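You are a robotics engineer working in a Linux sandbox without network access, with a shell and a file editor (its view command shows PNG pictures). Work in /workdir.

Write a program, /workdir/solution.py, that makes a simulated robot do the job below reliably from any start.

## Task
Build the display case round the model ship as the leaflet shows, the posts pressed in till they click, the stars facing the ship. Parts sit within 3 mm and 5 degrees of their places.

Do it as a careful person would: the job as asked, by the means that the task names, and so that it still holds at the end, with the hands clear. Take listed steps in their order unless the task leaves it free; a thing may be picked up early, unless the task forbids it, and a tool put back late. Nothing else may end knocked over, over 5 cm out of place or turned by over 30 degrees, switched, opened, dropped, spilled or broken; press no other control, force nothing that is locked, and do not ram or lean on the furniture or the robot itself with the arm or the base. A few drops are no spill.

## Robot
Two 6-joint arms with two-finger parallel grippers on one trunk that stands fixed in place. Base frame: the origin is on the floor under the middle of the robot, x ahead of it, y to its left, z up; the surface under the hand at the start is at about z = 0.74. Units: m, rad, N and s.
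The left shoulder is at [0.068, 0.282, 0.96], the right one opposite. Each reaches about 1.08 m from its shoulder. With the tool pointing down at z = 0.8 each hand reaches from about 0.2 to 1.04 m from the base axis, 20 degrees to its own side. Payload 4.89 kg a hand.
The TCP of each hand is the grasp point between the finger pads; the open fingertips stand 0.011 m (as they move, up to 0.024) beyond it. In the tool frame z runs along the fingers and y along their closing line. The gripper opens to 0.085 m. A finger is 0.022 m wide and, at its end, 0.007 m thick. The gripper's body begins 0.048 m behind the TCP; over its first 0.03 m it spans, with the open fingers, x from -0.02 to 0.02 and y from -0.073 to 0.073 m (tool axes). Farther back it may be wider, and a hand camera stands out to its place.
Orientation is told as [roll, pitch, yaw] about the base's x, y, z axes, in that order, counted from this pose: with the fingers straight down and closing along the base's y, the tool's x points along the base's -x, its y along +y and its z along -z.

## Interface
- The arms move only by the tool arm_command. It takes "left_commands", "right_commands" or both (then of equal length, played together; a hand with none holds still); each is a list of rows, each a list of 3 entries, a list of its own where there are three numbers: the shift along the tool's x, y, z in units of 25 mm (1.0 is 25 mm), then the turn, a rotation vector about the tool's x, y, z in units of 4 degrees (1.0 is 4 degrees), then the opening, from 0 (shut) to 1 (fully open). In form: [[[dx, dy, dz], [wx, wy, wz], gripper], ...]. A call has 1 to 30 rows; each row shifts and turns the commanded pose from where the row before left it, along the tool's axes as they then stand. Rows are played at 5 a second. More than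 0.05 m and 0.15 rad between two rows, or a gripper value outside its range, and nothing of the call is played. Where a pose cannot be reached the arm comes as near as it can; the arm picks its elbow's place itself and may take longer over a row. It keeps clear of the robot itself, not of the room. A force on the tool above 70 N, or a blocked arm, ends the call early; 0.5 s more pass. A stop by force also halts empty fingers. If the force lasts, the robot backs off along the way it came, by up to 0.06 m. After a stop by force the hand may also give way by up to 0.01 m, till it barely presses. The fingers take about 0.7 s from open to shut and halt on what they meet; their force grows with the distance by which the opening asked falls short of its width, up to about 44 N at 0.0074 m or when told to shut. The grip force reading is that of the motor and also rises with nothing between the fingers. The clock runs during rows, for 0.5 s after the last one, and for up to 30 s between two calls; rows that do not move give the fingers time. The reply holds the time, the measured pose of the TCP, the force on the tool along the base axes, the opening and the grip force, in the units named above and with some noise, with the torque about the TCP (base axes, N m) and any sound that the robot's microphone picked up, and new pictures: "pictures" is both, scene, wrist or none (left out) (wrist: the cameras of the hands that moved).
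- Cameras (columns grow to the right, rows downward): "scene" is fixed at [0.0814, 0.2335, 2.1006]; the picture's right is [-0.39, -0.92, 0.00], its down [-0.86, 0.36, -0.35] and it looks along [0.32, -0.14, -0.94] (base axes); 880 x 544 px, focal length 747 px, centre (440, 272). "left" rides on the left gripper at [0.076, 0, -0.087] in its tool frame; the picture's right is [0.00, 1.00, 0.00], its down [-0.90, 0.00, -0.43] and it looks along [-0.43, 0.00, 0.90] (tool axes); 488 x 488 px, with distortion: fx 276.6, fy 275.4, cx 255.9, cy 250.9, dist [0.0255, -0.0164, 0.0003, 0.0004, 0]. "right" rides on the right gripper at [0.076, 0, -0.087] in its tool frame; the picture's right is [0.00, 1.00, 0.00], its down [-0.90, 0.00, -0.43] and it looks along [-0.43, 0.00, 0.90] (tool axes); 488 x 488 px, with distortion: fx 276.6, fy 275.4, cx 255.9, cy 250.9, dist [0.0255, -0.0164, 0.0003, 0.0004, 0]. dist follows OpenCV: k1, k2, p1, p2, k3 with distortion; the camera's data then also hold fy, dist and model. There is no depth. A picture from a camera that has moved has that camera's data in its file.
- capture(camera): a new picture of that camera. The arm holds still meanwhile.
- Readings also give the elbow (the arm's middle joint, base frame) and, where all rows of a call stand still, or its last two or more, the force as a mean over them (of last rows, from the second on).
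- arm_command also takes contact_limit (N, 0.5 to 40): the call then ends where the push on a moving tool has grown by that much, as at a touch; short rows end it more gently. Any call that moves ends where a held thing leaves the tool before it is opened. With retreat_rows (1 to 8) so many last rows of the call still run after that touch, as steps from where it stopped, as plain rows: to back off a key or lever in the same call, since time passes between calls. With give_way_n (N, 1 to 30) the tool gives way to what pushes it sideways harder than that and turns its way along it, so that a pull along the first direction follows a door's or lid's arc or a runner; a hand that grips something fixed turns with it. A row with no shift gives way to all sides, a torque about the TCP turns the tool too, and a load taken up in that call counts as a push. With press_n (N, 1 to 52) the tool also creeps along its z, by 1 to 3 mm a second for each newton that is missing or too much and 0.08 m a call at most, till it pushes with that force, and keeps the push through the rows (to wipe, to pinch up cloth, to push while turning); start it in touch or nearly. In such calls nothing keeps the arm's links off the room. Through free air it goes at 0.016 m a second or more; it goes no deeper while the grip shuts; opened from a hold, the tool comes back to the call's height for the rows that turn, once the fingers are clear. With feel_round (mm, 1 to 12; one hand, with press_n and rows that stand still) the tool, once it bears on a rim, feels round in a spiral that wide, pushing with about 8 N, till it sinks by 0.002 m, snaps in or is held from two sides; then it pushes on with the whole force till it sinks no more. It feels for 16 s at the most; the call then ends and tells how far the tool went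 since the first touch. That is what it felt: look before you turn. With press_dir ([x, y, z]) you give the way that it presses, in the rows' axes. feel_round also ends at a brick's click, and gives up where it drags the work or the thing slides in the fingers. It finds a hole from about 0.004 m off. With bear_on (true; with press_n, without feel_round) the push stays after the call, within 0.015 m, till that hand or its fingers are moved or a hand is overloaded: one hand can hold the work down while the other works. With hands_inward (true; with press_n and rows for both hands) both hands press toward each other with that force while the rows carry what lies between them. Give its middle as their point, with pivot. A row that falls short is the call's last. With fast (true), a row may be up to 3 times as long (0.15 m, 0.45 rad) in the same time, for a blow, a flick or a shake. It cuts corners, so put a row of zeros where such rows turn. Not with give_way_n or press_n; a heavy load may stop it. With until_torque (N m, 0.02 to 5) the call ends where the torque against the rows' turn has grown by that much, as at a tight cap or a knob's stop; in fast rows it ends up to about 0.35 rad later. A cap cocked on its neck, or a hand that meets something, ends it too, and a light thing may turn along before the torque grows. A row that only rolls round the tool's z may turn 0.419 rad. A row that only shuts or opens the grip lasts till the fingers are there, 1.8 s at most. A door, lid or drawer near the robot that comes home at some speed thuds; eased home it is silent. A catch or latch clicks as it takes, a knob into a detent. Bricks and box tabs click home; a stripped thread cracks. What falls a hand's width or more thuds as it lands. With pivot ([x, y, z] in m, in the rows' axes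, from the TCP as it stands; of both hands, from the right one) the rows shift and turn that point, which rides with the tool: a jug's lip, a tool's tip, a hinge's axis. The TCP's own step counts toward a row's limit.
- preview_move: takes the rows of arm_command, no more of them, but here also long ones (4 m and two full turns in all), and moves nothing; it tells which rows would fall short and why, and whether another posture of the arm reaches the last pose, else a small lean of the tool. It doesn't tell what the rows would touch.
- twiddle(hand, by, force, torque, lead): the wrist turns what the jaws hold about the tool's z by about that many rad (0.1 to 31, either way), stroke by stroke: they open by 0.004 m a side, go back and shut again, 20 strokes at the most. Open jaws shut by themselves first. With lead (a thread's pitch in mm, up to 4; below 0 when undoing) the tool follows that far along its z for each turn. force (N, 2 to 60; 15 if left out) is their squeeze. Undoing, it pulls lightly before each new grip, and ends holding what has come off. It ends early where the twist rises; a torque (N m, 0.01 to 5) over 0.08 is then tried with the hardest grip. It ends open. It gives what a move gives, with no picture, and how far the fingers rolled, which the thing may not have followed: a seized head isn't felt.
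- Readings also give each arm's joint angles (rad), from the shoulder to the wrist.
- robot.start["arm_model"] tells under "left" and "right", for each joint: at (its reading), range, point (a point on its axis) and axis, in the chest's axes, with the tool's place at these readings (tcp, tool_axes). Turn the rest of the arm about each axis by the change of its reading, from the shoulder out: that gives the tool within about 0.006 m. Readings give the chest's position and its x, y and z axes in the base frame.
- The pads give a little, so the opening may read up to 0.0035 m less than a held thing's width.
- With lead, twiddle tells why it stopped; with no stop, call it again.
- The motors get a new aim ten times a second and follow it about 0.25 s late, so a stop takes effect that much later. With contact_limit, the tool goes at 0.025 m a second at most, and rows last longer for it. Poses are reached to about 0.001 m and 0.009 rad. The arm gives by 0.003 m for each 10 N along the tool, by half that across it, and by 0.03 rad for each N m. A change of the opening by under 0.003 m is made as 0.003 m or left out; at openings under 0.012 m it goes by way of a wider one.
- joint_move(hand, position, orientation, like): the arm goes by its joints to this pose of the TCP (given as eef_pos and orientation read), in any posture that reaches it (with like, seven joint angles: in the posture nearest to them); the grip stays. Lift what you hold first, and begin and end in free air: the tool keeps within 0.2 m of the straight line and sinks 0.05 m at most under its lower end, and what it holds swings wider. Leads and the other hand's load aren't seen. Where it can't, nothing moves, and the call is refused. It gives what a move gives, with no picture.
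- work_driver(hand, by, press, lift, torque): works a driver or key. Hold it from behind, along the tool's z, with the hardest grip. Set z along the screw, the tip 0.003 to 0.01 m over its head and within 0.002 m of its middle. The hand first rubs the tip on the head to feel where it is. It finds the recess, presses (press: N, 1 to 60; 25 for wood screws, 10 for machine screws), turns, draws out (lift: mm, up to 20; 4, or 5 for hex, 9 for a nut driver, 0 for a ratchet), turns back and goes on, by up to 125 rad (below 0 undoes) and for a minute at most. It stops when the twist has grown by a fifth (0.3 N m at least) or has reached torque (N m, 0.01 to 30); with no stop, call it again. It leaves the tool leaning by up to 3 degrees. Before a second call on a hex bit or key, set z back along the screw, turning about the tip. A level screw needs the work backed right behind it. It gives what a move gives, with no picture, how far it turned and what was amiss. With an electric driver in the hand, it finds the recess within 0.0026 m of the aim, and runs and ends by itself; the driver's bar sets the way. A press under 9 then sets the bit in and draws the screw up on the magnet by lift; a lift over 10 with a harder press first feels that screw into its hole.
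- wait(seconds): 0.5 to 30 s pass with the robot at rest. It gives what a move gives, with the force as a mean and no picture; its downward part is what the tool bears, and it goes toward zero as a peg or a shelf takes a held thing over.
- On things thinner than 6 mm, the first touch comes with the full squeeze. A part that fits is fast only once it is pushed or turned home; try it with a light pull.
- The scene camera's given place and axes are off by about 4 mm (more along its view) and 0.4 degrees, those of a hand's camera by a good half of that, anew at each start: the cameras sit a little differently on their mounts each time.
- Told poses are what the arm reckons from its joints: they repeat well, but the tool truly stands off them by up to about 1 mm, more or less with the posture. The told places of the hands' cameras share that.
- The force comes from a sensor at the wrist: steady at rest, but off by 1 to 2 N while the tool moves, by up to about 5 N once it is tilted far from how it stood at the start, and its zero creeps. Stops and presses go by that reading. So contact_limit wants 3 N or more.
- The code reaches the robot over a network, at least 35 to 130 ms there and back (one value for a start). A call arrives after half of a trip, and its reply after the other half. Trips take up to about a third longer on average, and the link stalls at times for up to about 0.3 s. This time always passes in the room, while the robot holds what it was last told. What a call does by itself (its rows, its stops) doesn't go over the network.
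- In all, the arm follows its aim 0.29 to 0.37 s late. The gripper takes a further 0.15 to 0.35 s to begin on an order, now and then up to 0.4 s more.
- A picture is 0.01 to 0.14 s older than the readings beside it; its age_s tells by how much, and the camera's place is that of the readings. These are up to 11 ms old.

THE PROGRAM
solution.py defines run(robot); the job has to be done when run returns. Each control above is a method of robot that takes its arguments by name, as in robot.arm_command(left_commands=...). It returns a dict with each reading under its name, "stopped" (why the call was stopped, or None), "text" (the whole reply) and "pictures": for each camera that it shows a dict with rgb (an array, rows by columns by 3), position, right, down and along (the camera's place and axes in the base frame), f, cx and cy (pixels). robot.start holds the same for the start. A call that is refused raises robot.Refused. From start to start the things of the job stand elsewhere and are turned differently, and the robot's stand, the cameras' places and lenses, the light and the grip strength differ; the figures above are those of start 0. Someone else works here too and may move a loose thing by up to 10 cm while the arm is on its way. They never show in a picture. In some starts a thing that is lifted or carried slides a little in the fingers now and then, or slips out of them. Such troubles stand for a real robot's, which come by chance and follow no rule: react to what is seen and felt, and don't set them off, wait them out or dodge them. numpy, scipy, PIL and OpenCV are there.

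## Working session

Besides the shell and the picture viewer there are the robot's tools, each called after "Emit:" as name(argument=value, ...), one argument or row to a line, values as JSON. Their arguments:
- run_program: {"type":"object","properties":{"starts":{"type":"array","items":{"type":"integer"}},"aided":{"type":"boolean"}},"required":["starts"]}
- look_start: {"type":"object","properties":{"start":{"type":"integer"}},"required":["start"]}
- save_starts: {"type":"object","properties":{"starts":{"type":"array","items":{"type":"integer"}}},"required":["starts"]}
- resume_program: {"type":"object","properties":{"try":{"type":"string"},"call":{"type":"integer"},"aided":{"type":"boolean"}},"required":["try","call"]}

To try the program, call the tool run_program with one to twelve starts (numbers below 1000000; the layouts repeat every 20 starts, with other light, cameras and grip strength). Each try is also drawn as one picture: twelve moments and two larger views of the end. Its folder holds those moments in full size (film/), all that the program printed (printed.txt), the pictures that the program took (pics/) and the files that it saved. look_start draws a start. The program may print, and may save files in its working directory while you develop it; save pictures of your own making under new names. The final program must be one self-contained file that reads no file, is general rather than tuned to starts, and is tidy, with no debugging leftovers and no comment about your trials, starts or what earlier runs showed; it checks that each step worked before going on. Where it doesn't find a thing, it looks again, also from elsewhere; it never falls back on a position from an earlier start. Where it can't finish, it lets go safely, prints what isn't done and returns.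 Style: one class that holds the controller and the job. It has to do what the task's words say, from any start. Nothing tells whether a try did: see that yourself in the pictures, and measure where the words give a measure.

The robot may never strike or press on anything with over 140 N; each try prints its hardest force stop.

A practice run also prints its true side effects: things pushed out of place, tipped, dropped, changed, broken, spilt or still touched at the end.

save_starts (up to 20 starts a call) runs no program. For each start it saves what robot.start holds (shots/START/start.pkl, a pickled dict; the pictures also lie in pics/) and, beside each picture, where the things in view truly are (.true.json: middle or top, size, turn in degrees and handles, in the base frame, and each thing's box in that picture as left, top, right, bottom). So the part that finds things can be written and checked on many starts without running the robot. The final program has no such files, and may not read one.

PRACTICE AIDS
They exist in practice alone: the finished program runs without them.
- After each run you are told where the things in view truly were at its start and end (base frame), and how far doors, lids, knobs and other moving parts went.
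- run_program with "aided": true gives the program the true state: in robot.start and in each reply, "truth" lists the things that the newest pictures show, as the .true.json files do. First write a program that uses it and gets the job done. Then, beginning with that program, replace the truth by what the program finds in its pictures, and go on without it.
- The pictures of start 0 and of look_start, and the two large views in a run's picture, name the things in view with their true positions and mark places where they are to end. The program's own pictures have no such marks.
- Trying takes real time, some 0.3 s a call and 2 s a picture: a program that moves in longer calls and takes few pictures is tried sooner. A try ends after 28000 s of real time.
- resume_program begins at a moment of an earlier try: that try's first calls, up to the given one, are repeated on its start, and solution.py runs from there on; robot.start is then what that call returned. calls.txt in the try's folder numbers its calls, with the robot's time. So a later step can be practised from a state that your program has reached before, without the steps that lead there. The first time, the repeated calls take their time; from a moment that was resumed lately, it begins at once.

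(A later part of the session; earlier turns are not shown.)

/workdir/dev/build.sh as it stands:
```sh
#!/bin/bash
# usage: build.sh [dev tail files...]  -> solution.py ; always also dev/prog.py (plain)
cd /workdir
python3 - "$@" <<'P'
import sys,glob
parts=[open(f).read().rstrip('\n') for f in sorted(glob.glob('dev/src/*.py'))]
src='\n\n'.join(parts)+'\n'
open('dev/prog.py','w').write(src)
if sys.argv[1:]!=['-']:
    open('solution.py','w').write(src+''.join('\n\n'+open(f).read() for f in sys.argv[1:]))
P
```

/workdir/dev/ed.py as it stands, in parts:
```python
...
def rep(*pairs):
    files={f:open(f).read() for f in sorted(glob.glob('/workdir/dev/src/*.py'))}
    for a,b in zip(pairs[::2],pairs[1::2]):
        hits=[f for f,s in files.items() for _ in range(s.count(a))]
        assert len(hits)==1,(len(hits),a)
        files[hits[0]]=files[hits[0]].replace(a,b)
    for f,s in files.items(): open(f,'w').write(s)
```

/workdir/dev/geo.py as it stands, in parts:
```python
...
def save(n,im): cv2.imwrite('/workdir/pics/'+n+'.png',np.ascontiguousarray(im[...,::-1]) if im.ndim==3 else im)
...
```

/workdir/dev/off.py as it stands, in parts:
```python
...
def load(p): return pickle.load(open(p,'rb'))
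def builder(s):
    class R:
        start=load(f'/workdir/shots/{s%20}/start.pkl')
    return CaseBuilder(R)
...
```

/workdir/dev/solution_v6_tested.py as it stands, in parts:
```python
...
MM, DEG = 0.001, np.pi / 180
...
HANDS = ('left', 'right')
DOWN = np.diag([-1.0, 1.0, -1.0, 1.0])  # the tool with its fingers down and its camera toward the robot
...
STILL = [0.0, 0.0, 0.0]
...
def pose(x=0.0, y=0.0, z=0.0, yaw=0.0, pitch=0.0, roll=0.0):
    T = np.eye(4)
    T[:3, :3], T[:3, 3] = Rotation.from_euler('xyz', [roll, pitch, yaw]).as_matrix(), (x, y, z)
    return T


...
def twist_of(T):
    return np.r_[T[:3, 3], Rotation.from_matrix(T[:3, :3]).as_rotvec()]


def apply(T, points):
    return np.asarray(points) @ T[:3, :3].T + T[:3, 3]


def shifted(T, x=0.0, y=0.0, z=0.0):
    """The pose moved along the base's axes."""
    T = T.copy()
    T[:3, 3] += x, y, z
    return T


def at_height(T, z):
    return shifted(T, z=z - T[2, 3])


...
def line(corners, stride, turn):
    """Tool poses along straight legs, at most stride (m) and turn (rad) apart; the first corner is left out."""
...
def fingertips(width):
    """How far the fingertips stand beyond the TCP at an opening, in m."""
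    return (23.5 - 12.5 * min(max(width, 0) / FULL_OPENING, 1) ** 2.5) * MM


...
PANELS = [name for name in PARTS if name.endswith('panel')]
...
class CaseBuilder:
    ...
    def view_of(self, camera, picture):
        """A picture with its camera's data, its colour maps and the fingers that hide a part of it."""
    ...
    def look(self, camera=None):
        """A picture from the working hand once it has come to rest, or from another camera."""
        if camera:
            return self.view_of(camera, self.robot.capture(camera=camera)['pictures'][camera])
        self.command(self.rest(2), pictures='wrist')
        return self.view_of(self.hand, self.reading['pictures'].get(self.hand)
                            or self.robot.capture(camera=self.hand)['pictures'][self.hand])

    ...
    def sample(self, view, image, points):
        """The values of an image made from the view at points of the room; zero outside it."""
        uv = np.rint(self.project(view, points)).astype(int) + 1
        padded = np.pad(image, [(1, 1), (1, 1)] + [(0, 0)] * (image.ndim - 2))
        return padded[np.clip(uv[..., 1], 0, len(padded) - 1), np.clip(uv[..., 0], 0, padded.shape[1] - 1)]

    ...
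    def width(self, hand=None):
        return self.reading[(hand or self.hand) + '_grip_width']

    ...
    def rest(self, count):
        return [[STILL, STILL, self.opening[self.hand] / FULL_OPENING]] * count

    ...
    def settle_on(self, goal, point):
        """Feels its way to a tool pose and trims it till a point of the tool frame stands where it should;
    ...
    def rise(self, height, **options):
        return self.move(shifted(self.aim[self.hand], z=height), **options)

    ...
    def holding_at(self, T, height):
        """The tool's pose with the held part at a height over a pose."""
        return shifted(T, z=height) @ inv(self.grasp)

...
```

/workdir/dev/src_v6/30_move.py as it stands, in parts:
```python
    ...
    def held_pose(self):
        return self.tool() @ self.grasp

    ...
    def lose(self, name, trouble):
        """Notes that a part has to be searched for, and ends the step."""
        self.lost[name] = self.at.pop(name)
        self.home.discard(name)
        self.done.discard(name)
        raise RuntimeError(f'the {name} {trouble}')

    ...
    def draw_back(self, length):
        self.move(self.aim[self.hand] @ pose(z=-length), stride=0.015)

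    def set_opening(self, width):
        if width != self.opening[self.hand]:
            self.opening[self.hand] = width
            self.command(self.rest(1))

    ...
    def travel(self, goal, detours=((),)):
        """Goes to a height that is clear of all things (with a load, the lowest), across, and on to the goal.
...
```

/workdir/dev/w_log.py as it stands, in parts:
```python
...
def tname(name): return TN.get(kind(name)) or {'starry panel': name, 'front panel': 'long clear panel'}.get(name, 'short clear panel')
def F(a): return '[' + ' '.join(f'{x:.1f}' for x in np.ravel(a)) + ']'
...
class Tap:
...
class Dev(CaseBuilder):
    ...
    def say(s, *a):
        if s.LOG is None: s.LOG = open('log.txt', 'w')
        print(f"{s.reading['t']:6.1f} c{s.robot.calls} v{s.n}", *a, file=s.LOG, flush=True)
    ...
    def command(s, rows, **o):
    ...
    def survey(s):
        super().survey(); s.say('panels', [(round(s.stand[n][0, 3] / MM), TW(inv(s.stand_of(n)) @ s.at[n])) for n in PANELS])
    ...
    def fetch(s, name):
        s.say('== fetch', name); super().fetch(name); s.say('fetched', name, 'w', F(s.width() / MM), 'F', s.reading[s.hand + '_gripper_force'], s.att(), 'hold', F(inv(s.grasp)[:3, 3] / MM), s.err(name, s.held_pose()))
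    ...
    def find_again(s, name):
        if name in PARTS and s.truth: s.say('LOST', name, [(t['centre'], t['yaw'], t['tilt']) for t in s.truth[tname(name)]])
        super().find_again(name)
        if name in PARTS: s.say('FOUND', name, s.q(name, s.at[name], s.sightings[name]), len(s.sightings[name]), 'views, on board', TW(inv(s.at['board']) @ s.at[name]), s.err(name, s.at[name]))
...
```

```bash
cd /workdir && cat dev/w_log.py dev/w_run.py; cat dev/off.py | head -60; ls shots | tr '\n' ' '; ls runs | tr '\n' ' ' | cut -c1-3000
```

```text
import pickle, time, traceback
TN = {'ship': 'model ship', 'post': 'corner post', 'cover': 'clear cover'}
def kind(name): return name.split()[-1]
def tname(name): return TN.get(kind(name)) or {'starry panel': name, 'front panel': 'long clear panel'}.get(name, 'short clear panel')
def F(a): return '[' + ' '.join(f'{x:.1f}' for x in np.ravel(a)) + ']'
def TW(T): return F(twist_of(T) / MM_DEG)
class Tap:
    def __init__(s, robot): s.robot = robot; s.owner = None; s.calls = 0
    def __getattr__(s, k):
        f = getattr(s.robot, k)
        if k in ('start', 'Refused'): return f
        def g(**kw):
            r = f(**kw); s.calls += 1
            if s.owner: s.owner.note(r)
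            return r
        return g
class Dev(CaseBuilder):
    rel = None; tobj = None; LOG = None
    def __init__(s, robot):
        s.n = 0; s.truth = {}
        super().__init__(robot); s.note(robot.start)
    def note(s, r):
        for t in r.get('truth', []): t['seen'] = s.n
        new = r.get('truth', [])
        for n in {t['name'] for t in new}:
            L = s.truth.setdefault(n, []); mx = {'corner post': 4, 'short clear panel': 2}.get(n, 1); N = [t for t in new if t['name'] == n]
            for t in N:
                if len(L) < mx and all(norm(np.subtract(o['centre'], t['centre'])) > 0.02 for o in L): L.append(dict(t))
            free, used = set(range(len(L))), set()
            for d, i, j in sorted((norm(np.subtract(o['centre'], t['centre'])), i, j) for i, o in enumerate(L) for j, t in enumerate(N)):
                if i in free and j not in used: free.remove(i); used.add(j); L[i].update(N[j])
    def view_of(s, camera, picture):
        v = super().view_of(camera, picture); s.n += 1; v['n'] = s.n
        d = {k: x for k, x in v.items() if k not in ('rgb', 'screens', 'green', 'red', 'blue', 'warm')}
        d.update(rgb=picture['rgb'], mount=dict(s.mount), at=dict(s.at), held=s.held, grasp=s.grasp, hand=s.hand, width=s.width(camera) if camera in HANDS else 0,
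                 truth=[dict(t) for L in s.truth.values() for t in L], t=s.reading['t'], lost=dict(s.lost), home=set(s.home), done=set(s.done), stand=dict(s.stand), level=dict(s.level),
                 calls=s.robot.calls, aim=dict(s.aim), opening=dict(s.opening), reading={k: x for k, x in s.reading.items() if k not in ('pictures', 'truth', 'text', 'arm_model')}, tries=s.tries)
        pickle.dump(d, open(f'v{s.n:03d}.pkl', 'wb')); return v
    def say(s, *a):
        if s.LOG is None: s.LOG = open('log.txt', 'w')
        print(f"{s.reading['t']:6.1f} c{s.robot.calls} v{s.n}", *a, file=s.LOG, flush=True)
    def centre(s, name, T):
        sh = SHAPES[name]; return apply(shifted(T, z=-s.level[s.hand]), (sh['low'] + sh['high']) / 2)
    def true_of(s, name, T):
        L = s.truth.get(tname(name)); c = s.centre(name, T)
        return min(L, key=lambda t: norm(c - t['centre'])) if L else None
    def err(s, name, T):
        t = s.true_of(name, T)
        if not t: return ''
        per = {'ship': 360, 'post': 90}.get(kind(name), 180); y = np.arctan2(T[1, 0], T[0, 0]) / DEG - t['yaw'] - (180 if name == 'ship' else 90)
        return f"err {F((s.centre(name, T) - t['centre']) / MM)} yaw {(y + per / 2) % per - per / 2:.1f} tilt {np.arccos(np.clip(T[2, 2], -1, 1)) / DEG:.1f}/{t['tilt']}"
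    def q(s, name, T, views): return 'q %.2f' % s.support([(SHAPES[name], HERE)], T, views, s.screens(name))
    def att(s): return f'{s.hand} lean {F(lean(s.tool())[:2] / DEG)} yaw {heading(s.tool()) / DEG:.0f}'
    def fit(s, group, guess, views, spread, *a, **k):
        T, q = super().fit(group, guess, views, spread, *a, **k); s.lastq = q; return T, q
    def command(s, rows, **o):
        try: return super().command(rows, **o)
        finally:
            r = s.reading
            if r.get('heard') or (r['stopped'] and 'as was asked' not in r['stopped']): s.say('  heard', r.get('heard'), r['stopped'], 'tcp', F(s.tool()[:3, 3] / MM))
            if s.held and s.truth:
                if s.tobj is None: s.tobj = s.true_of(s.held, s.held_pose()); s.rel = None
                t = s.tobj; rel = apply(inv(shifted(s.tool(), z=-s.level[s.hand])), t['centre']) / MM
                if t['seen'] == s.n:
                    if s.rel is not None and np.abs(rel - s.rel).max() > 2.2: s.say('  **SLIDE', s.held, F(rel - s.rel), 'z', F(s.tool()[2, 3] / MM), o); s.rel = rel
                    if s.rel is None: s.rel = rel
            else: s.tobj = None
    def calibrate(s, hand):
        M = s.mount[hand]; v = super().calibrate(hand); s.say('calibrated', hand, 'q %.2f' % s.lastq, 'level', F(s.level[hand] / MM), 'plinth', F((s.at['plinth'][:3, 3] - [0, 0, s.level[hand]]) / MM), 'mount', TW(inv(M) @ s.mount[hand])); return v
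    def survey(s):
        super().survey(); s.say('panels', [(round(s.stand[n][0, 3] / MM), TW(inv(s.stand_of(n)) @ s.at[n])) for n in PANELS])
    def locate(s, name, views, *a):
        G = s.at[name]
        try: super().locate(name, views, *a)
        finally:
            T = s.at.get(name, G); s.say('locate', name, s.q(name, T, views[-1:]), 'moved', TW(inv(G) @ T), s.err(name, T))
    def fetch(s, name):
        s.say('== fetch', name); super().fetch(name); s.say('fetched', name, 'w', F(s.width() / MM), 'F', s.reading[s.hand + '_gripper_force'], s.att(), 'hold', F(inv(s.grasp)[:3, 3] / MM), s.err(name, s.held_pose()))
    def follow_plinth(s, view, pivot):
        G = s.at['plinth']
        try: super().follow_plinth(view, pivot)
        finally: s.say('plinth q %.2f' % s.lastq, 'moved', TW(inv(pivot) @ s.at['plinth'] @ inv(G) @ pivot))
    def hover_over(s, T):
        G = s.grasp; view = super().hover_over(T)
        s.say('in hand', s.q(s.held, s.held_pose(), [view]), s.att(), 'slid', TW(inv(G) @ s.grasp), s.err(s.held, s.held_pose())); return view
    def lower_into(s, T, feel):
        ok = super().lower_into(T, feel); s.say("lowered", feel, TW(inv(T) @ s.held_pose()), 'F', s.reading[s.hand + '_wrist_force']); return ok
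    def find_again(s, name):
        if name in PARTS and s.truth: s.say('LOST', name, [(t['centre'], t['yaw'], t['tilt']) for t in s.truth[tname(name)]])
        super().find_again(name)
        if name in PARTS: s.say('FOUND', name, s.q(name, s.at[name], s.sightings[name]), len(s.sightings[name]), 'views, on board', TW(inv(s.at['board']) @ s.at[name]), s.err(name, s.at[name]))
    def press(s, force, *a, **k):
        super().press(force, *a, **k); s.say('press', force, k or '', F(s.tool()[:3, 3] / MM), s.reading[s.hand + '_wrist_force'], s.clicked)
    def let_go(s, T):
        s.say('let go', TW(inv(T) @ s.held_pose())); super().let_go(T)
    def persist(s, action):
        def act():
            try: action()
            except (RuntimeError, s.robot.Refused) as e: s.say('!!', e); raise
        return super().persist(act)
def run(robot):
    tap = Tap(robot); c = Dev(tap); tap.owner = c; c.build()
# offline helpers on logged views
import sys; sys.path.insert(0,'/workdir/dev')
import pickle, glob, numpy as np, cv2
from prog import *
from geo import save, grid, gam
def load(p): return pickle.load(open(p,'rb'))
def builder(s):
    class R:
        start=load(f'/workdir/shots/{s%20}/start.pkl')
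    return CaseBuilder(R)
def getview(c,path,state=True):
    d=load(path) if isinstance(path,str) else path; v=dict(d,rgb=d['rgb'].astype(np.float32),screens=[])
    if d['camera'] in HANDS: v['screens']=[(gripper_model(round(d['width']/MM),False),d['carrier'])]
    if 'green' not in v:
        r, g, b = np.log(cv2.GaussianBlur(v['rgb'], (0, 0), 0.7) + 10).transpose(2, 0, 1)
        v.update(green=np.minimum(g - r - 0.15, g - b + 0.15) / 0.15, red=(r - np.maximum(g, b) - 0.7) / 0.4, blue=(b - np.maximum(r, g) - 0.28) / 0.25, warm=r - b)
    if state:
        c.mount=dict(d['mount']); c.at=dict(d['at']); c.held=d['held']; c.grasp=d['grasp']; c.hand=d['hand']
        if d['camera'] in HANDS:
            T=d['carrier']; c.reading=dict(c.reading); h=d['camera']
            c.reading[h+'_eef_pos']=T[:3,3]; c.reading[h+'_orientation']=Rotation.from_matrix((T@DOWN)[:3,:3]).as_euler('xyz'); c.reading[h+'_grip_width']=d['width']
    return v
def tr(v,name): return [t for t in v['truth'] if t['name']==name]
def fmt(a): return ' '.join(f'{x:6.1f}' for x in a)
def tw(T): return twist_of(T)/np.repeat([MM,DEG],3)
def overlay(c,v,items,f=2,g=0.7,screens=(),crop=None):
    im=cv2.resize(gam(v['rgb'],g),None,fx=f,fy=f,interpolation=cv2.INTER_CUBIC); allp=[]
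    P=lambda p:tuple(np.rint(((p+0.5)*f-0.5)*16).astype(int))
    for shape,T in items:
        e=c.edges(v,shape,T,[*items,*screens],T,4)
        if e is None: continue
        miss,h=c.peaks(e['sharp'],1.0); allp.append(e['uv'])
        for uv,t,m,hh in zip(e['uv'],e['tangent'],miss,h):
            col=(0,255,0) if abs(m)<0.5 and hh>.5 else (255,255,0) if abs(m)<1.1 and hh>.5 else (255,0,255)
            cv2.line(im,P(uv-0.45*t),P(uv+0.45*t),col,1,cv2.LINE_AA,4)
    if crop:
        p=np.concatenate(allp) if allp else np.array([[244,244]]); m=(p.min(0)+p.max(0))/2*f; M=np.float32([[1,0,crop[0]/2-m[0]],[0,1,crop[1]/2-m[1]]]).round()
        im=cv2.warpAffine(im,M,crop)
    return np.ascontiguousarray(im[::-1,::-1]) if v['camera']!='scene' else im
def sdir(s): return sorted(glob.glob(f'/workdir/runs/*_start{s}'))[-1]

def old(c,path):
    """a view of the first aided batch"""
    d=load(path); last=d['last']; c.reading=last
    h='scene' if 'dist' not in d else min(HANDS,key=lambda h:norm(np.subtract(last[h+'_eef_pos'],d['position'])))
    if h in HANDS: c.hand=h
    v=c.view_of(h,d); v['truth']=d['truth']; v['told']=inv(v['carrier'])@c.told_camera(d); return v
0 1 10 11 12 13 14 143 149 15 154 16 17 18 180 19 2 3 4 5 6 7 8 9 002_start2 003_start0 004_start0 005_start0 006_start0 007_start0 008_start1 008_start14 008_start16 008_start2 008_start7 008_start9 009_start20 009_start21 009_start22 009_start23 009_start24 009_start25 009_start26 009_start27 009_start28 009_start29 010_start30 010_start31 010_start32 010_start33 010_start34 010_start35 010_start36 010_start37 010_start38 010_start39 011_start41 011_start45 011_start51 011_start52 012_start43 012_start44 012_start47 012_start48 012_start52 012_start55 012_start57 012_start59 012_start62 012_start65 012_start66 012_start70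 013_start100 013_start101 013_start102 013_start103 013_start106 013_start107 013_start109 013_start110 013_start113 013_start114 013_start116 013_start118 014_start120 014_start121 014_start122 014_start126 014_start127 014_start129 014_start130 014_start133 014_start134 014_start136 015_start1 015_start102 015_start62 015_start65 016_start140 016_start141 016_start142 016_start143 016_start146 016_start147 016_start149 016_start150 016_start153 016_start154 017_start203 017_start204 017_start205 017_start206 017_start208 017_start210 017_start211 017_start212 017_start213 017_start215 017_start217 017_start219 018_start160 018_start161 018_start162 018_start166 018_start167 018_start169 018_start170 018_start173 018_start174 018_start176 019_start140 019_start142 019_start143 019_start146 019_start149 019_start154 019_start180 019_start181 019_start187 019_start190 020_start154 022_start180 023_start143 023_start154 023_start180 023_start182 023_start183 023_start184 023_start185 023_start186 023_start188 023_start189 023_start191 023_start192 024_start220 024_start221 024_start222 024_start223 024_start224 024_start225 024_start226 024_start227 024_start228 024_start229 024_start230 024_start231 026_start143 027_start143 028_start149 029_start232 029_start233 029_start234 029_start235 029_start236 029_start237 029_start238 029_start239 029_start240 029_start241 029_start242 029_start243 030_start244 030_start245 030_start246 030_start247 030_start248 030_start249 030_start250 030_start251 030_start252 030_start253 030_start254 030_start255 
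```

View /workdir/runs/030_start254/film/11_1242s.png

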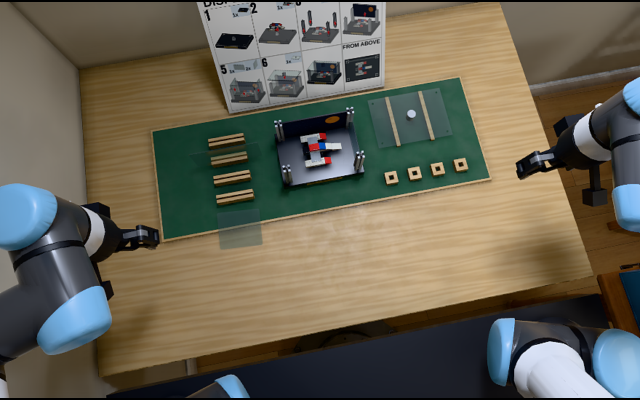

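```bash
cd /workdir/dev && cat > g1.py <<'E'
from off import *
ims=[]
for s in range(20):
    c=builder(s); v=c.view_of('scene',c.robot.start['pictures']['scene'])
    X,Y=np.mgrid[1.2:0.0:-0.005,0.75:-0.75:-0.005]
    P=np.stack([X,Y,0*X+0.742],-1)
    im=np.uint8(np.clip(c.sample(v,v['rgb'],P),0,255)).copy()
    for x in (0.2,0.25,0.3,0.35,0.4):
        r=int(round((1.2-x)/0.005)); im[r,::6]=(255,0,0) if x in(0.2,0.3,0.4) else (0,255,255)
    cv2.putText(im,str(s),(5,15),0,0.5,(255,255,0),1)
    ims.append(im)
from PIL import Image
Image.fromarray(np.vstack([np.hstack(ims[i:i+5]) for i in range(0,20,5)])).save('/tmp/g1.png')
print(c.robot.start['arm_model']['left'])
E
python3 g1.py
```

```text
{'at': [-0.074, 0.00942, 0.0, 1.88094, 1.88775, 1.57184, -0.0747], 'range': [[-2.96706, 2.96706], [-1.65806, 1.95477], [0.0, 0.0], [0.03491, 2.86234], [-1.15192, 4.76475], [-2.96706, 2.96706], [-3.05433, 3.05433]], 'point': [[0.06, 0.42, 0.0], [0.0702, 0.2824, 0.0], [0.0702, 0.2824, 0.0], [0.0645, 0.4133, 0.425], [0.4357, 0.4408, 0.3018], [0.445, 0.3142, 0.3018], [0.5445, 0.3216, 0.2016]], 'axis': [[0.0, 0.0, -1.0], [-0.0739, 0.9973, 0.0], [0.0, 0.0, 0.0], [-0.0739, 0.9973, 0.0], [0.0739, -0.9973, 0.0], [0.9973, 0.0739, -0.0025], [0.0026, -0.0008, 1.0]], 'slides': [False, False, False, False, False, False, False], 'tcp': [0.5441, 0.3217, 0.0595], 'tool_axes': [[-1.0, 0.0008, 0.0026], [0.0008, 1.0, 0.0008], [-0.0026, 0.0008, -1.0]]}
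```

View /tmp/g1.png

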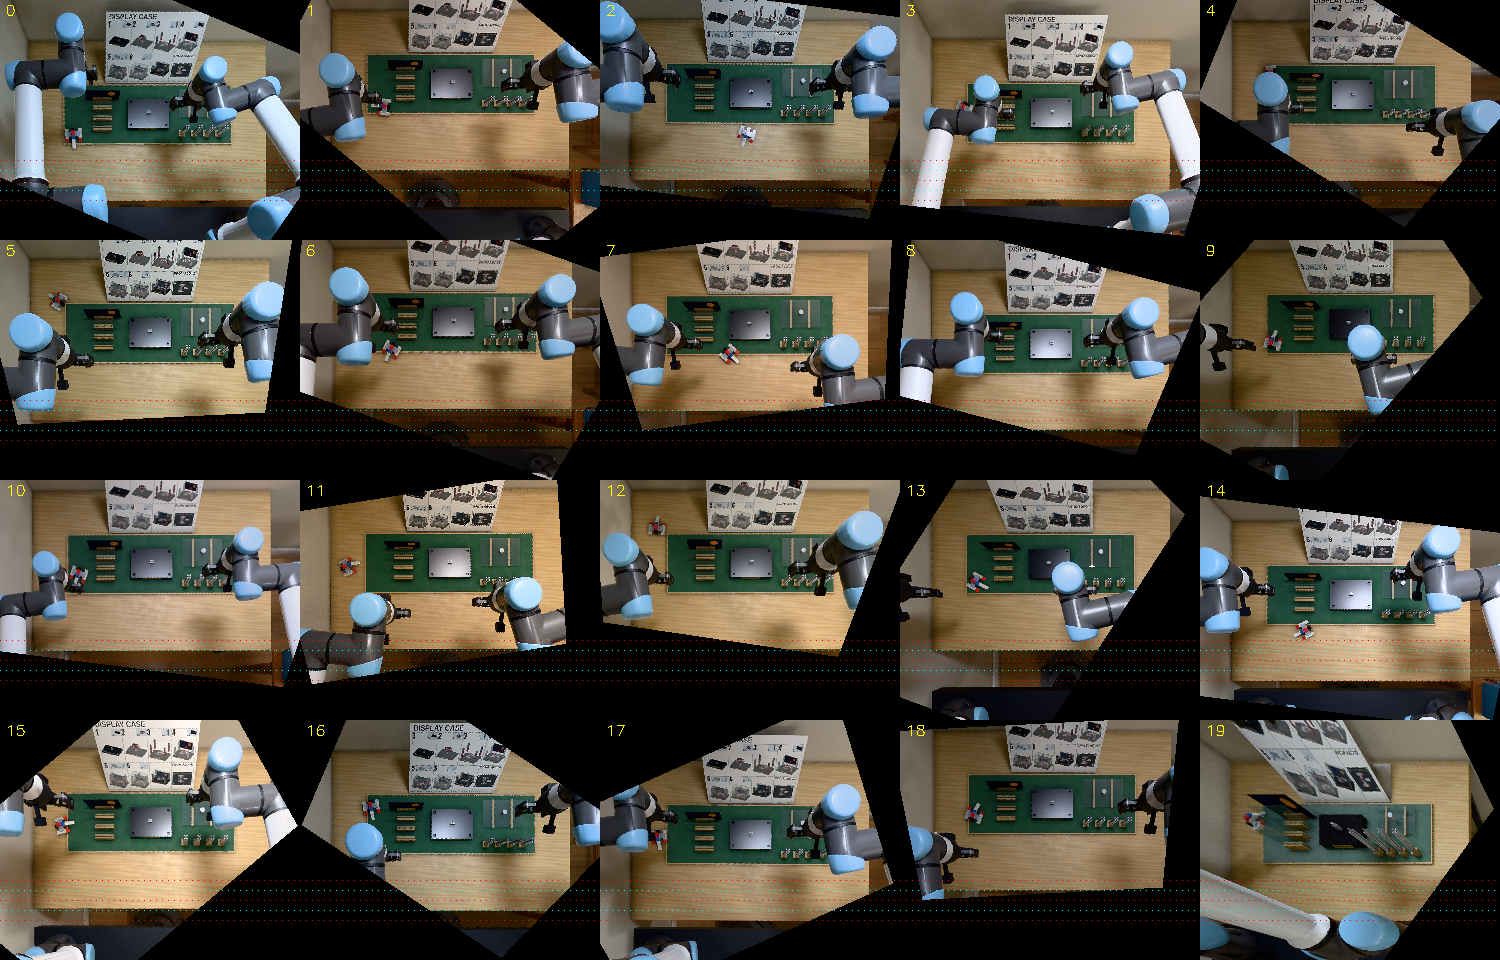

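```bash
cd /workdir/dev && cat > w_flat.py <<'E'
def run(robot):
    tap = Tap(robot); c = Dev(tap); tap.owner = c
    c.survey()
    name = min(PANELS, key=lambda n: c.stand[n][0, 3])
    c.fetch(name)
    c.travel(c.holding_at(c.at['board'] @ pose(-0.17, 0.1, -0.009, pitch=-15 * DEG), 0.004))
    c.held = None; c.at[name] = c.held_pose(); c.set_opening(0.03); c.draw_back(0.07)
    try: c.lose(name, 'laid')
    except RuntimeError: pass
    c.find_again(name)
    c.look(); c.say('END', name)
E
./build.sh dev/w_log.py dev/w_flat.py; grep -n "def move" -A18 src/30_move.py | head -5; cat ed.py
```

```text
38:    def move(self, *corners, stride=0.035, touch=None):
39-        """Goes through tool poses in straight legs; with touch (N) it stops at a contact and tells so."""
40-        poses = [self.aim[self.hand]] + line([self.aim[self.hand], *corners], stride, 0.12)
41-        steps = [twist_of(inv(a) @ b) for a, b in zip(poses, poses[1:])]
42-        rows = [[(s[:3] / 0.025).tolist(), (s[3:] / (4 * DEG)).tolist(), self.rest(1)[0][2]] for s in steps]
import glob
def rep(*pairs):
    files={f:open(f).read() for f in sorted(glob.glob('/workdir/dev/src/*.py'))}
    for a,b in zip(pairs[::2],pairs[1::2]):
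        hits=[f for f,s in files.items() for _ in range(s.count(a))]
        assert len(hits)==1,(len(hits),a)
        files[hits[0]]=files[hits[0]].replace(a,b)
    for f,s in files.items(): open(f,'w').write(s)
```

Emit:
run_program(
  starts=[14],
  aided=true,
)

```text
start 14: the program ran to its end; ended at 156 s after 67 calls; force stops 0; side effects: none; picture: runs/031_start14/film.png
truly, at the start (base frame, m): model ship middle [0.444, 0.24, 0.761], turned 119.0 degrees; short clear panel middle [0.553, 0.225, 0.794], turned -90.0 degrees; short clear panel middle [0.603, 0.225, 0.794], turned -90.0 degrees; long clear panel middle [0.653, 0.225, 0.794], turned -90.0 degrees; starry panel middle [0.703, 0.225, 0.794], turned -90.0 degrees; clear cover middle [0.678, -0.25, 0.772], turned -90.0 degrees; corner post middle [0.528, -0.165, 0.808], turned -90.0 degrees; corner post middle [0.528, -0.225, 0.808], turned -90.0 degrees; corner post middle [0.528, -0.285, 0.808], turned -90.0 degrees; corner post middle [0.528, -0.345, 0.808], turned -90.0 degrees; black plinth middle [0.623, 0.0, 0.774], turned -90.0 degrees; project board middle [0.628, 0.0, 0.756], turned -90.0 degrees; leaflet middle [0.883, 0.0, 0.873], turned -90.0 degrees
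truly, at the end (base frame, m): model ship middle [0.444, 0.24, 0.761], turned 119.0 degrees; short clear panel middle [0.408, 0.099, 0.741], turned -90.0 degrees; short clear panel middle [0.603, 0.225, 0.794], turned -90.0 degrees; long clear panel middle [0.653, 0.225, 0.794], turned -90.0 degrees; starry panel middle [0.703, 0.225, 0.794], turned -90.0 degrees; clear cover middle [0.678, -0.25, 0.772], turned -90.0 degrees; corner post middle [0.528, -0.165, 0.808], turned -90.0 degrees; corner post middle [0.528, -0.225, 0.808], turned -90.0 degrees; corner post middle [0.528, -0.285, 0.808], turned -90.0 degrees; corner post middle [0.528, -0.345, 0.808], turned -90.0 degrees; black plinth middle [0.623, 0.0, 0.774], turned -90.0 degrees; project board middle [0.628, 0.0, 0.756], turned -90.0 degrees
```

```bash
cd /workdir && tail -8 runs/031_start14/log.txt; ls runs/031_start14/*.pkl | tail -2; tail -3 runs/031_start14/calls.txt
cd dev && python3 - <<'E'
from ed import rep
rep('''    def move(self, *corners, stride=0.035, touch=None):
        """Goes through tool poses in straight legs; with touch (N) it stops at a contact and tells so."""
        poses = [self.aim[self.hand]] + line([self.aim[self.hand], *corners], stride, 0.12)
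        steps = [twist_of(inv(a) @ b) for a, b in zip(poses, poses[1:])]
        rows = [[(s[:3] / 0.025).tolist(), (s[3:] / (4 * DEG)).tolist(), self.rest(1)[0][2]] for s in steps]
        rows += self.rest(0 if touch else 1)
''','''    def rows_through(self, poses):
        steps = [twist_of(inv(a) @ b) for a, b in zip(poses, poses[1:])]
        return [[(s[:3] / 0.025).tolist(), (s[3:] / (4 * DEG)).tolist(), self.rest(1)[0][2]] for s in steps]

    def move(self, *corners, stride=0.035, touch=None):
        """Goes through tool poses in straight legs; with touch (N) it stops at a contact and tells so."""
        poses = [self.aim[self.hand]] + line([self.aim[self.hand], *corners], stride, 0.12)
        rows = self.rows_through(poses) + self.rest(0 if touch else 1)
''')
E
cat > w_x1.py <<'E'
def run(robot):
    first = pickle.load(open('/workdir/shots/14/start.pkl', 'rb')); d = pickle.load(open(STATE, 'rb'))
    tap = Tap(robot); now = robot.start; tap.start = first
    c = Dev(tap); tap.owner = c; c.reading = now
    for k in ('mount', 'at', 'held', 'grasp', 'hand', 'lost', 'home', 'done', 'stand', 'level', 'opening', 'tries'): setattr(c, k, d[k])
    c.aim = {h: c.tool(h) for h in HANDS}
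    name = min(PANELS, key=lambda n: c.stand[n][0, 3])
    y = apply(inv(c.at['board']), apply(c.at[name], [0, 0, 0.045]))[1]
    foot = c.at['board'] @ pose(-0.15, y, -0.009)
    W = 0.04
    tip = pose(W / 2, 0, fingertips(W), -90 * DEG) @ DOWN
    def tool(angle, radius, tilt, up=0.0012):
        return foot @ pose(pitch=angle * DEG) @ pose(-radius, 0, up) @ pose(pitch=(tilt - angle) * DEG) @ tip
    def tell(tag):
        p = apply(inv(foot) @ c.tool() @ inv(tip), STILL) / MM
        c.look('scene')
        r = c.robot.capture(camera=c.hand); c.reading = r if c.hand + '_eef_pos' in r else c.reading
        t = [(t['centre'], t['yaw'], t['tilt']) for t in r.get('truth', []) if t['name'] == tname(name)]
        c.say(tag, 'tip', F(p), 'R %.1f' % norm(p[[0, 2]]), 'F', c.reading[c.hand + '_wrist_force'], 'w', F(c.width() / MM), t)
    c.set_opening(W)
    c.travel(shifted(tool(0, 0.135, -7), z=0.02))
    c.settle_on(shifted(tool(0, 0.135, -7), z=0.006), STILL)
    c.rise(-0.012, stride=0.001, touch=3); tell('touch')
    c.rise(0.001); tell('up')
    z = c.aim[c.hand][2, 3]
    hit = c.move(at_height(tool(0, 0.08, -7), z), stride=0.003, touch=4); tell(f'wall {hit}')
    prev = at_height(tool(0, 0.09, -7), z)
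    for a in range(10, 91, 10):
        goal = tool(a, 0.09, -7 + a * 7 / 90)
        rows = c.rows_through([prev] + line([prev, goal], 0.004, 0.1)); prev = goal
        direction = foot[:3, :3] @ [np.cos((a - 5) * DEG), 0, -np.sin((a - 5) * DEG)]
        c.command(rows, press_n=5, press_dir=(direction @ c.tool()[:3, :3]).tolist()); tell(f'arc {a} {c.reading["stopped"]}')
    c.aim[c.hand] = c.tool()
    c.rise(0.008, stride=0.003); tell('released')
    c.robot.wait(seconds=2); tell('waited')
E
F=$(ls ../runs/031_start14/*.pkl | tail -1); echo "STATE = '/workdir/runs/031_start14/$(basename $F)'" > w_s.py; ./build.sh dev/w_log.py dev/w_s.py dev/w_x1.py
```

```text
  64.4 c30 v13 calibrated left q 0.98 level [-1.8] plinth [622.8 0.1 772.6] mount [1.2 -0.7 -1.8 -0.2 0.1 0.0]
  74.1 c34 v15 panels [(75, '[0.0 0.0 0.0 0.0 0.0 0.0]'), (-25, '[-0.0 0.0 0.0 0.0 0.0 0.0]'), (-75, '[0.0 0.0 0.0 0.0 0.0 0.0]'), (25, '[0.0 0.0 0.0 0.0 0.0 0.0]')]
  74.1 c34 v15 == fetch left panel
  80.1 c37 v16 locate left panel q 0.71 moved [0.2 0.3 -0.3 -0.1 -0.3 -0.2] err [-0.3 0.2 -0.7] yaw -0.2 tilt 0.3/0
  88.4 c42 v16 fetched left panel w [3.0] F 35.5 left lean [-0.1 -0.4] yaw -90 hold [-0.0 0.1 75.7] err [-0.2 0.5 -0.6] yaw -0.0 tilt 0.4/0
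  94.9 c45 v16 LOST left panel [([0.408, 0.099, 0.741], -90.0, 90), ([0.603, 0.225, 0.794], -90.0, 0)]
 147.9 c66 v26 FOUND left panel q 0.85 4 views, on board [-174.8 100.0 -7.5 -0.0 -89.5 -0.2] err [-0.1 0.8 0.5] yaw -12.7 tilt 89.5/90
 156.2 c67 v27 END left panel
runs/031_start14/v026.pkl
runs/031_start14/v027.pkl
65 146.8 s arm_command
66 147.9 s arm_command
67 156.2 s arm_command
```

Emit:
resume_program(
  try="031_start14",
  call=67,
  aided=true,
)

```text
start 14: the program ran to its end; ended at 194 s after 46 calls; force stops 0; side effects: none; picture: runs/032_start14/film.png
truly, at the start (base frame, m): model ship middle [0.444, 0.24, 0.761], turned 119.0 degrees; short clear panel middle [0.553, 0.225, 0.794], turned -90.0 degrees; short clear panel middle [0.603, 0.225, 0.794], turned -90.0 degrees; long clear panel middle [0.653, 0.225, 0.794], turned -90.0 degrees; starry panel middle [0.703, 0.225, 0.794], turned -90.0 degrees; clear cover middle [0.678, -0.25, 0.772], turned -90.0 degrees; corner post middle [0.528, -0.165, 0.808], turned -90.0 degrees; corner post middle [0.528, -0.225, 0.808], turned -90.0 degrees; corner post middle [0.528, -0.285, 0.808], turned -90.0 degrees; corner post middle [0.528, -0.345, 0.808], turned -90.0 degrees; black plinth middle [0.623, 0.0, 0.774], turned -90.0 degrees; project board middle [0.628, 0.0, 0.756], turned -90.0 degrees; leaflet middle [0.883, 0.0, 0.873], turned -90.0 degrees
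truly, at the end (base frame, m): model ship middle [0.444, 0.24, 0.761], turned 119.0 degrees; short clear panel middle [0.424, 0.1, 0.741], turned -90.0 degrees; short clear panel middle [0.603, 0.225, 0.794], turned -90.0 degrees; long clear panel middle [0.653, 0.225, 0.794], turned -90.0 degrees; starry panel middle [0.703, 0.225, 0.794], turned -90.0 degrees; clear cover middle [0.678, -0.25, 0.772], turned -90.0 degrees; corner post middle [0.528, -0.165, 0.808], turned -90.0 degrees; corner post middle [0.528, -0.225, 0.808], turned -90.0 degrees; corner post middle [0.528, -0.285, 0.808], turned -90.0 degrees; corner post middle [0.528, -0.345, 0.808], turned -90.0 degrees; black plinth middle [0.623, 0.0, 0.774], turned -90.0 degrees; project board middle [0.628, 0.0, 0.756], turned -90.0 degrees; leaflet middle [0.883, 0.0, 0.873], turned -90.0 degrees
```

```bash
cd /workdir && cut -c1-220 runs/032_start14/log.txt; cd dev; python3 - <<'E'
from off import *
import glob
from PIL import Image
ps=sorted(glob.glob('/workdir/runs/032_start14/pics/*left.png'))
ims=[np.array(Image.open(p).convert('RGB'))[::-1,::-1] for p in ps[1:7]]
Image.fromarray(np.vstack([np.hstack(ims[:3]),np.hstack(ims[3:6])])).save('/tmp/a.png')
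E
```

```text
 169.4 c7 v1 touch tip [-134.6 -0.4 2.1] R 134.6 F [-0.1, 0.5, 0.4] w [39.6] [([0.408, 0.099, 0.741], -90.0, 90), ([0.603, 0.225, 0.794], -90.0, 0)]
 170.8 c10 v2 up tip [-134.7 -0.3 2.8] R 134.7 F [-0.2, 0.1, 0.0] w [39.6] [([0.408, 0.099, 0.741], -90.0, 90), ([0.603, 0.225, 0.794], -90.0, 0)]
 174.5 c13 v3 wall True tip [-98.4 0.0 4.3] R 98.5 F [0.0, 0.0, -0.1] w [39.6] [([0.424, 0.1, 0.741], -90.0, 90), ([0.603, 0.225, 0.794], -90.0, 0)]
 176.2 c16 v4 arc 10 None tip [-91.0 -0.1 16.4] R 92.5 F [-0.3, 0.2, -0.3] w [39.6] [([0.424, 0.1, 0.741], -90.0, 90), ([0.603, 0.225, 0.794], -90.0, 0)]
 177.9 c19 v5 arc 20 None tip [-81.9 0.1 30.2] R 87.2 F [-0.3, 0.0, -0.2] w [39.6] [([0.424, 0.1, 0.741], -90.0, 90), ([0.603, 0.225, 0.794], -90.0, 0)]
 179.6 c22 v6 arc 30 None tip [-71.7 -0.2 43.1] R 83.7 F [-0.7, 0.8, 0.0] w [39.6] [([0.424, 0.1, 0.741], -90.0, 90), ([0.603, 0.225, 0.794], -90.0, 0)]
 181.3 c25 v7 arc 40 None tip [-58.4 -0.2 53.1] R 78.9 F [-0.1, 0.3, -0.2] w [39.6] [([0.424, 0.1, 0.741], -90.0, 90), ([0.603, 0.225, 0.794], -90.0, 0)]
 183.0 c28 v8 arc 50 None tip [-44.7 -0.6 60.4] R 75.1 F [-0.4, 0.1, 0.1] w [39.6] [([0.424, 0.1, 0.741], -90.0, 90), ([0.603, 0.225, 0.794], -90.0, 0)]
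 184.7 c31 v9 arc 60 None tip [-28.2 -0.5 65.4] R 71.2 F [-0.5, 0.7, 0.0] w [39.6] [([0.424, 0.1, 0.741], -90.0, 90), ([0.603, 0.225, 0.794], -90.0, 0)]
 186.4 c34 v10 arc 70 None tip [-11.5 -0.4 66.6] R 67.6 F [-0.8, 0.4, 0.2] w [39.6] [([0.424, 0.1, 0.741], -90.0, 90), ([0.603, 0.225, 0.794], -90.0, 0)]
 188.1 c37 v11 arc 80 None tip [4.8 -0.5 64.4] R 64.6 F [-0.2, 0.7, 0.0] w [39.6] [([0.424, 0.1, 0.741], -90.0, 90), ([0.603, 0.225, 0.794], -90.0, 0)]
 189.8 c40 v12 arc 90 None tip [20.3 -0.3 59.8] R 63.2 F [-0.3, 0.4, 0.2] w [39.6] [([0.424, 0.1, 0.741], -90.0, 90), ([0.603, 0.225, 0.794], -90.0, 0)]
 191.5 c43 v13 released tip [20.8 -0.3 67.7] R 70.8 F [-0.1, 0.1, -0.2] w [39.6] [([0.424, 0.1, 0.741], -90.0, 90), ([0.603, 0.225, 0.794], -90.0, 0)]
 191.5 c46 v14 waited tip [20.8 -0.3 67.7] R 70.8 F [-0.1, 0.1, -0.2] w [39.6] [([0.424, 0.1, 0.741], -90.0, 90), ([0.603, 0.225, 0.794], -90.0, 0)]
```

View /tmp/a.png

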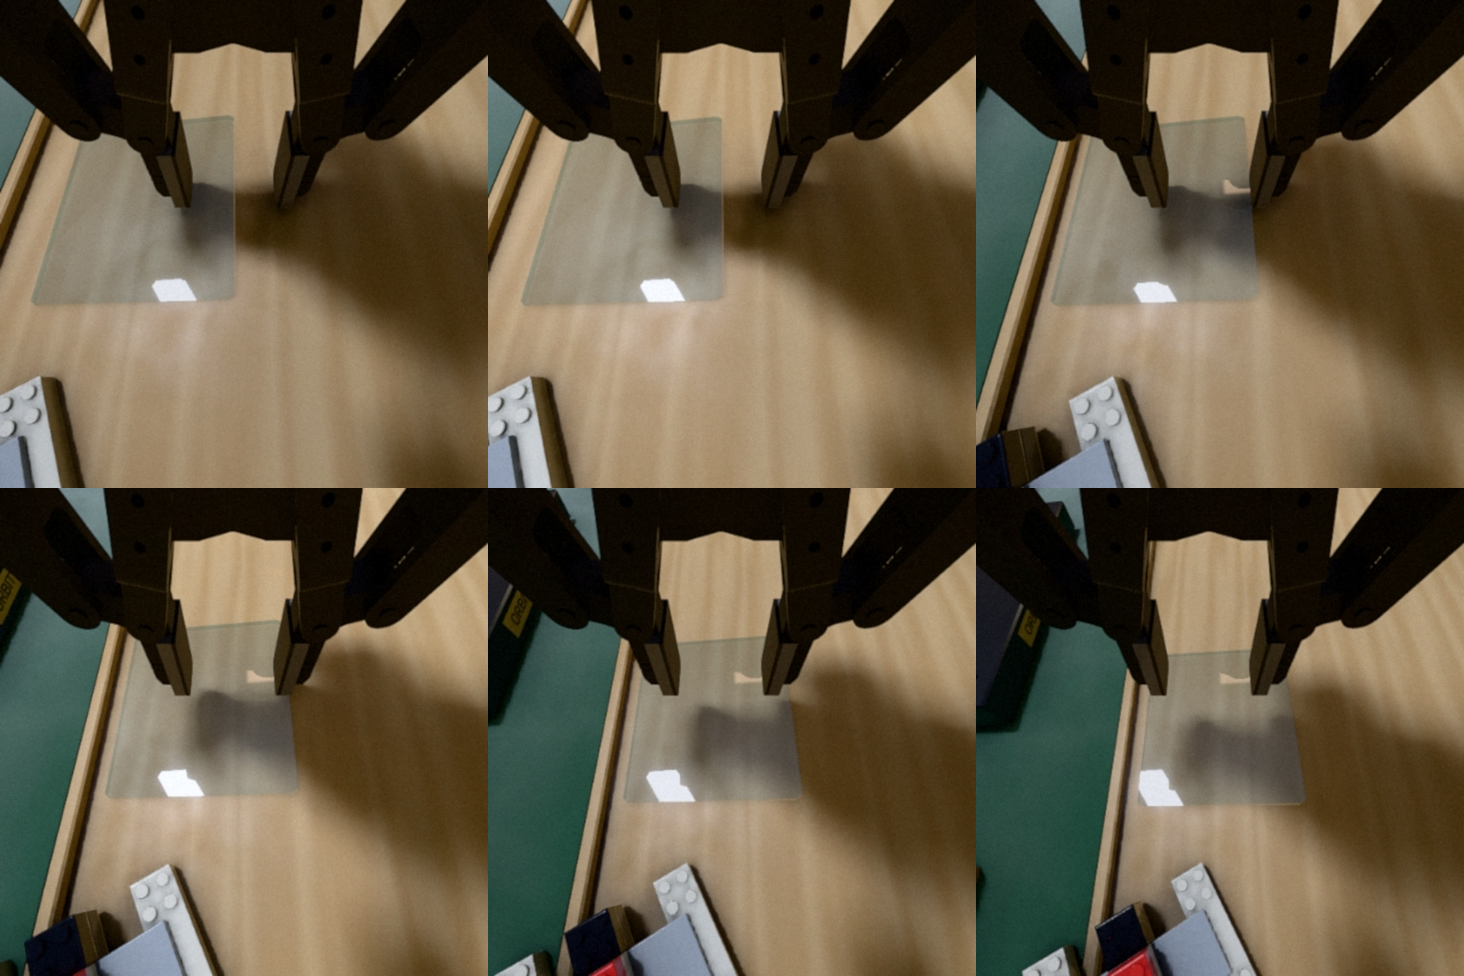

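```bash
cd /workdir/dev && python3 - <<'E'
s=open('w_x1.py').read()
a=s.index("    c.rise(-0.012"); b=s.index("    for a in range(10")
s=s[:a]+'''    c.rise(-0.012, stride=0.001, touch=3); c.say(c.reading['text'][:900]); tell('touch')
    z = c.aim[c.hand][2, 3]
    for R in (0.12, 0.105, 0.092):
        c.move(at_height(tool(0, R, -7), z), stride=0.003); tell(f'push {R}')
    c.command(c.rest(4), press_n=5, press_dir=(foot[:3, 0] @ c.tool()[:3, :3]).tolist()); c.say(c.reading['text'][:900]); tell('wall')
    prev = at_height(tool(0, 0.09, -7), z)
'''+s[b:]
open('w_x1.py','w').write(s)
E
./build.sh dev/w_log.py dev/w_s.py dev/w_x1.py
```

```text
(no output)
```

Emit:
resume_program(
  try="031_start14",
  call=67,
  aided=true,
)

```text
start 14: the program ran to its end; ended at 198 s after 53 calls; force stops 0; side effects: none; picture: runs/033_start14/film.png
truly, at the start (base frame, m): model ship middle [0.444, 0.24, 0.761], turned 119.0 degrees; short clear panel middle [0.553, 0.225, 0.794], turned -90.0 degrees; short clear panel middle [0.603, 0.225, 0.794], turned -90.0 degrees; long clear panel middle [0.653, 0.225, 0.794], turned -90.0 degrees; starry panel middle [0.703, 0.225, 0.794], turned -90.0 degrees; clear cover middle [0.678, -0.25, 0.772], turned -90.0 degrees; corner post middle [0.528, -0.165, 0.808], turned -90.0 degrees; corner post middle [0.528, -0.225, 0.808], turned -90.0 degrees; corner post middle [0.528, -0.285, 0.808], turned -90.0 degrees; corner post middle [0.528, -0.345, 0.808], turned -90.0 degrees; black plinth middle [0.623, 0.0, 0.774], turned -90.0 degrees; project board middle [0.628, 0.0, 0.756], turned -90.0 degrees; leaflet middle [0.883, 0.0, 0.873], turned -90.0 degrees
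truly, at the end (base frame, m): model ship middle [0.444, 0.24, 0.761], turned 119.0 degrees; short clear panel middle [0.504, 0.099, 0.75], turned -91.0 degrees; short clear panel middle [0.603, 0.225, 0.794], turned -90.0 degrees; long clear panel middle [0.653, 0.225, 0.794], turned -90.0 degrees; starry panel middle [0.703, 0.225, 0.794], turned -90.0 degrees; clear cover middle [0.678, -0.25, 0.772], turned -90.0 degrees; corner post middle [0.528, -0.165, 0.808], turned -90.0 degrees; corner post middle [0.528, -0.225, 0.808], turned -90.0 degrees; corner post middle [0.528, -0.285, 0.808], turned -90.0 degrees; corner post middle [0.528, -0.345, 0.808], turned -90.0 degrees; black plinth middle [0.623, 0.0, 0.774], turned -90.0 degrees; project board middle [0.628, 0.0, 0.756], turned -90.0 degrees; leaflet middle [0.883, 0.0, 0.873], turned -90.0 degrees
```

```bash
cd /workdir && cut -c1-170 runs/033_start14/log.txt | grep -v "^right\|^chest\|joint\|elbow"
```

```text
 170.3 c6 v0 t: 170.3
left_eef_pos: [0.3601, 0.0993, 0.7649]
left_orientation: [0.115, 0.0, -1.569]
left_wrist_force: [0.7, 0.4, 0.3]
left_wrist_torque: [-0.07, 0.09, 0.01]
left_grip_width: 0.0396
left_gripper_force: 0.1
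stopped in row 8 (left hand): the force on the tool changed by as much as was asked; the commanded pose no
 170.3 c8 v1 touch tip [-135.0 -0.5 1.5] R 135.0 F [0.7, 0.4, 0.3] w [39.6] [([0.408, 0.099, 0.741], -90.0, 90), ([0.603, 0.225, 0.794], -90.0, 0)]
 172.4 c11 v2 push 0.12 tip [-120.6 -0.1 1.9] R 120.6 F [-0.4, 0.5, -0.1] w [39.6] [([0.408, 0.099, 0.741], -90.0, 90), ([0.603, 0.225, 0.794], -90.0, 0)]
 174.7 c14 v3 push 0.105 tip [-105.0 0.2 1.7] R 105.0 F [-0.4, 0.5, 0.2] w [39.6] [([0.418, 0.099, 0.741], -90.0, 90), ([0.603, 0.225, 0.794], -90.0, 0)]
 176.8 c17 v4 push 0.092 tip [-92.0 0.3 1.9] R 92.0 F [-0.3, 0.6, 0.1] w [39.6] [([0.431, 0.1, 0.741], -90.0, 90), ([0.603, 0.225, 0.794], -90.0, 0)]
 178.4 c18 v4 t: 178.4
left_eef_pos: [0.4056, 0.1001, 0.7653]
left_orientation: [0.119, -0.002, -1.569]
left_wrist_force: [-5.8, -1.5, 0.3]
left_mean force: [-3.16, -0.37, 0.36]
left_wrist_torque: [-0.05, 0.03, 0.02]
left_grip_width: 0.0403
left_gripper_force: 2.3
 178.4 c20 v5 wall tip [-89.4 0.2 1.9] R 89.4 F [-5.8, -1.5, 0.3] w [40.3] [([0.433, 0.1, 0.742], -90.0, 90), ([0.603, 0.225, 0.794], -90.0, 0)]
 180.1 c23 v6 arc 10 None tip [-88.0 0.2 16.9] R 89.7 F [-4.4, 0.9, 0.1] w [40.3] [([0.433, 0.099, 0.749], -90.0, 80), ([0.603, 0.225, 0.794], -90.0, 0)]
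 181.8 c26 v7 arc 20 None tip [-83.9 0.1 32.9] R 90.1 F [-4.7, 1.5, 0.8] w [40.3] [([0.435, 0.1, 0.757], -90.0, 70), ([0.603, 0.225, 0.794], -90.0, 0)]
 183.5 c29 v8 arc 30 None tip [-76.9 0.2 47.5] R 90.4 F [-4.0, 1.2, 1.6] w [40.3] [([0.439, 0.1, 0.764], -90.0, 59), ([0.603, 0.225, 0.794], -90.0, 0)]
 185.2 c32 v9 arc 40 None tip [-67.6 0.3 60.4] R 90.7 F [-4.0, 1.6, 2.9] w [40.3] [([0.443, 0.1, 0.771], -90.0, 49), ([0.603, 0.225, 0.794], -90.0, 0)]
 186.9 c35 v10 arc 50 None tip [-56.5 0.1 71.4] R 91.0 F [-3.0, 1.7, 2.8] w [40.0] [([0.449, 0.099, 0.776], -90.0, 39), ([0.603, 0.225, 0.794], -90.0, 0)]
 188.6 c38 v11 arc 60 None tip [-43.2 0.0 80.3] R 91.2 F [-2.6, 0.9, 3.6] w [40.0] [([0.456, 0.1, 0.78], -90.0, 28), ([0.603, 0.225, 0.794], -90.0, 0)]
 190.3 c41 v12 arc 70 None tip [-28.2 0.4 86.7] R 91.2 F [-1.8, 1.0, 3.5] w [40.0] [([0.463, 0.1, 0.783], -90.0, 18), ([0.603, 0.225, 0.794], -90.0, 0)]
 192.0 c44 v13 arc 80 None tip [-13.0 -0.1 88.7] R 89.6 F [-0.4, 0.8, 1.3] w [39.6] [([0.472, 0.1, 0.785], -90.0, 7), ([0.603, 0.225, 0.794], -90.0, 0)]
 193.7 c47 v14 arc 90 None tip [3.2 -0.2 83.7] R 83.8 F [-0.1, 0.2, 0.4] w [39.6] [([0.504, 0.099, 0.75], -91.0, 90), ([0.603, 0.225, 0.794], -90.0, 0)]
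 195.4 c50 v15 released tip [3.0 -0.2 91.3] R 91.4 F [-0.1, 0.7, -0.3] w [39.6] [([0.504, 0.099, 0.75], -91.0, 90), ([0.603, 0.225, 0.794], -90.0, 0)]
 195.4 c53 v16 waited tip [3.0 -0.2 91.3] R 91.4 F [-0.1, 0.7, -0.3] w [39.6] [([0.504, 0.099, 0.75], -91.0, 90), ([0.603, 0.225, 0.794], -90.0, 0)]
```

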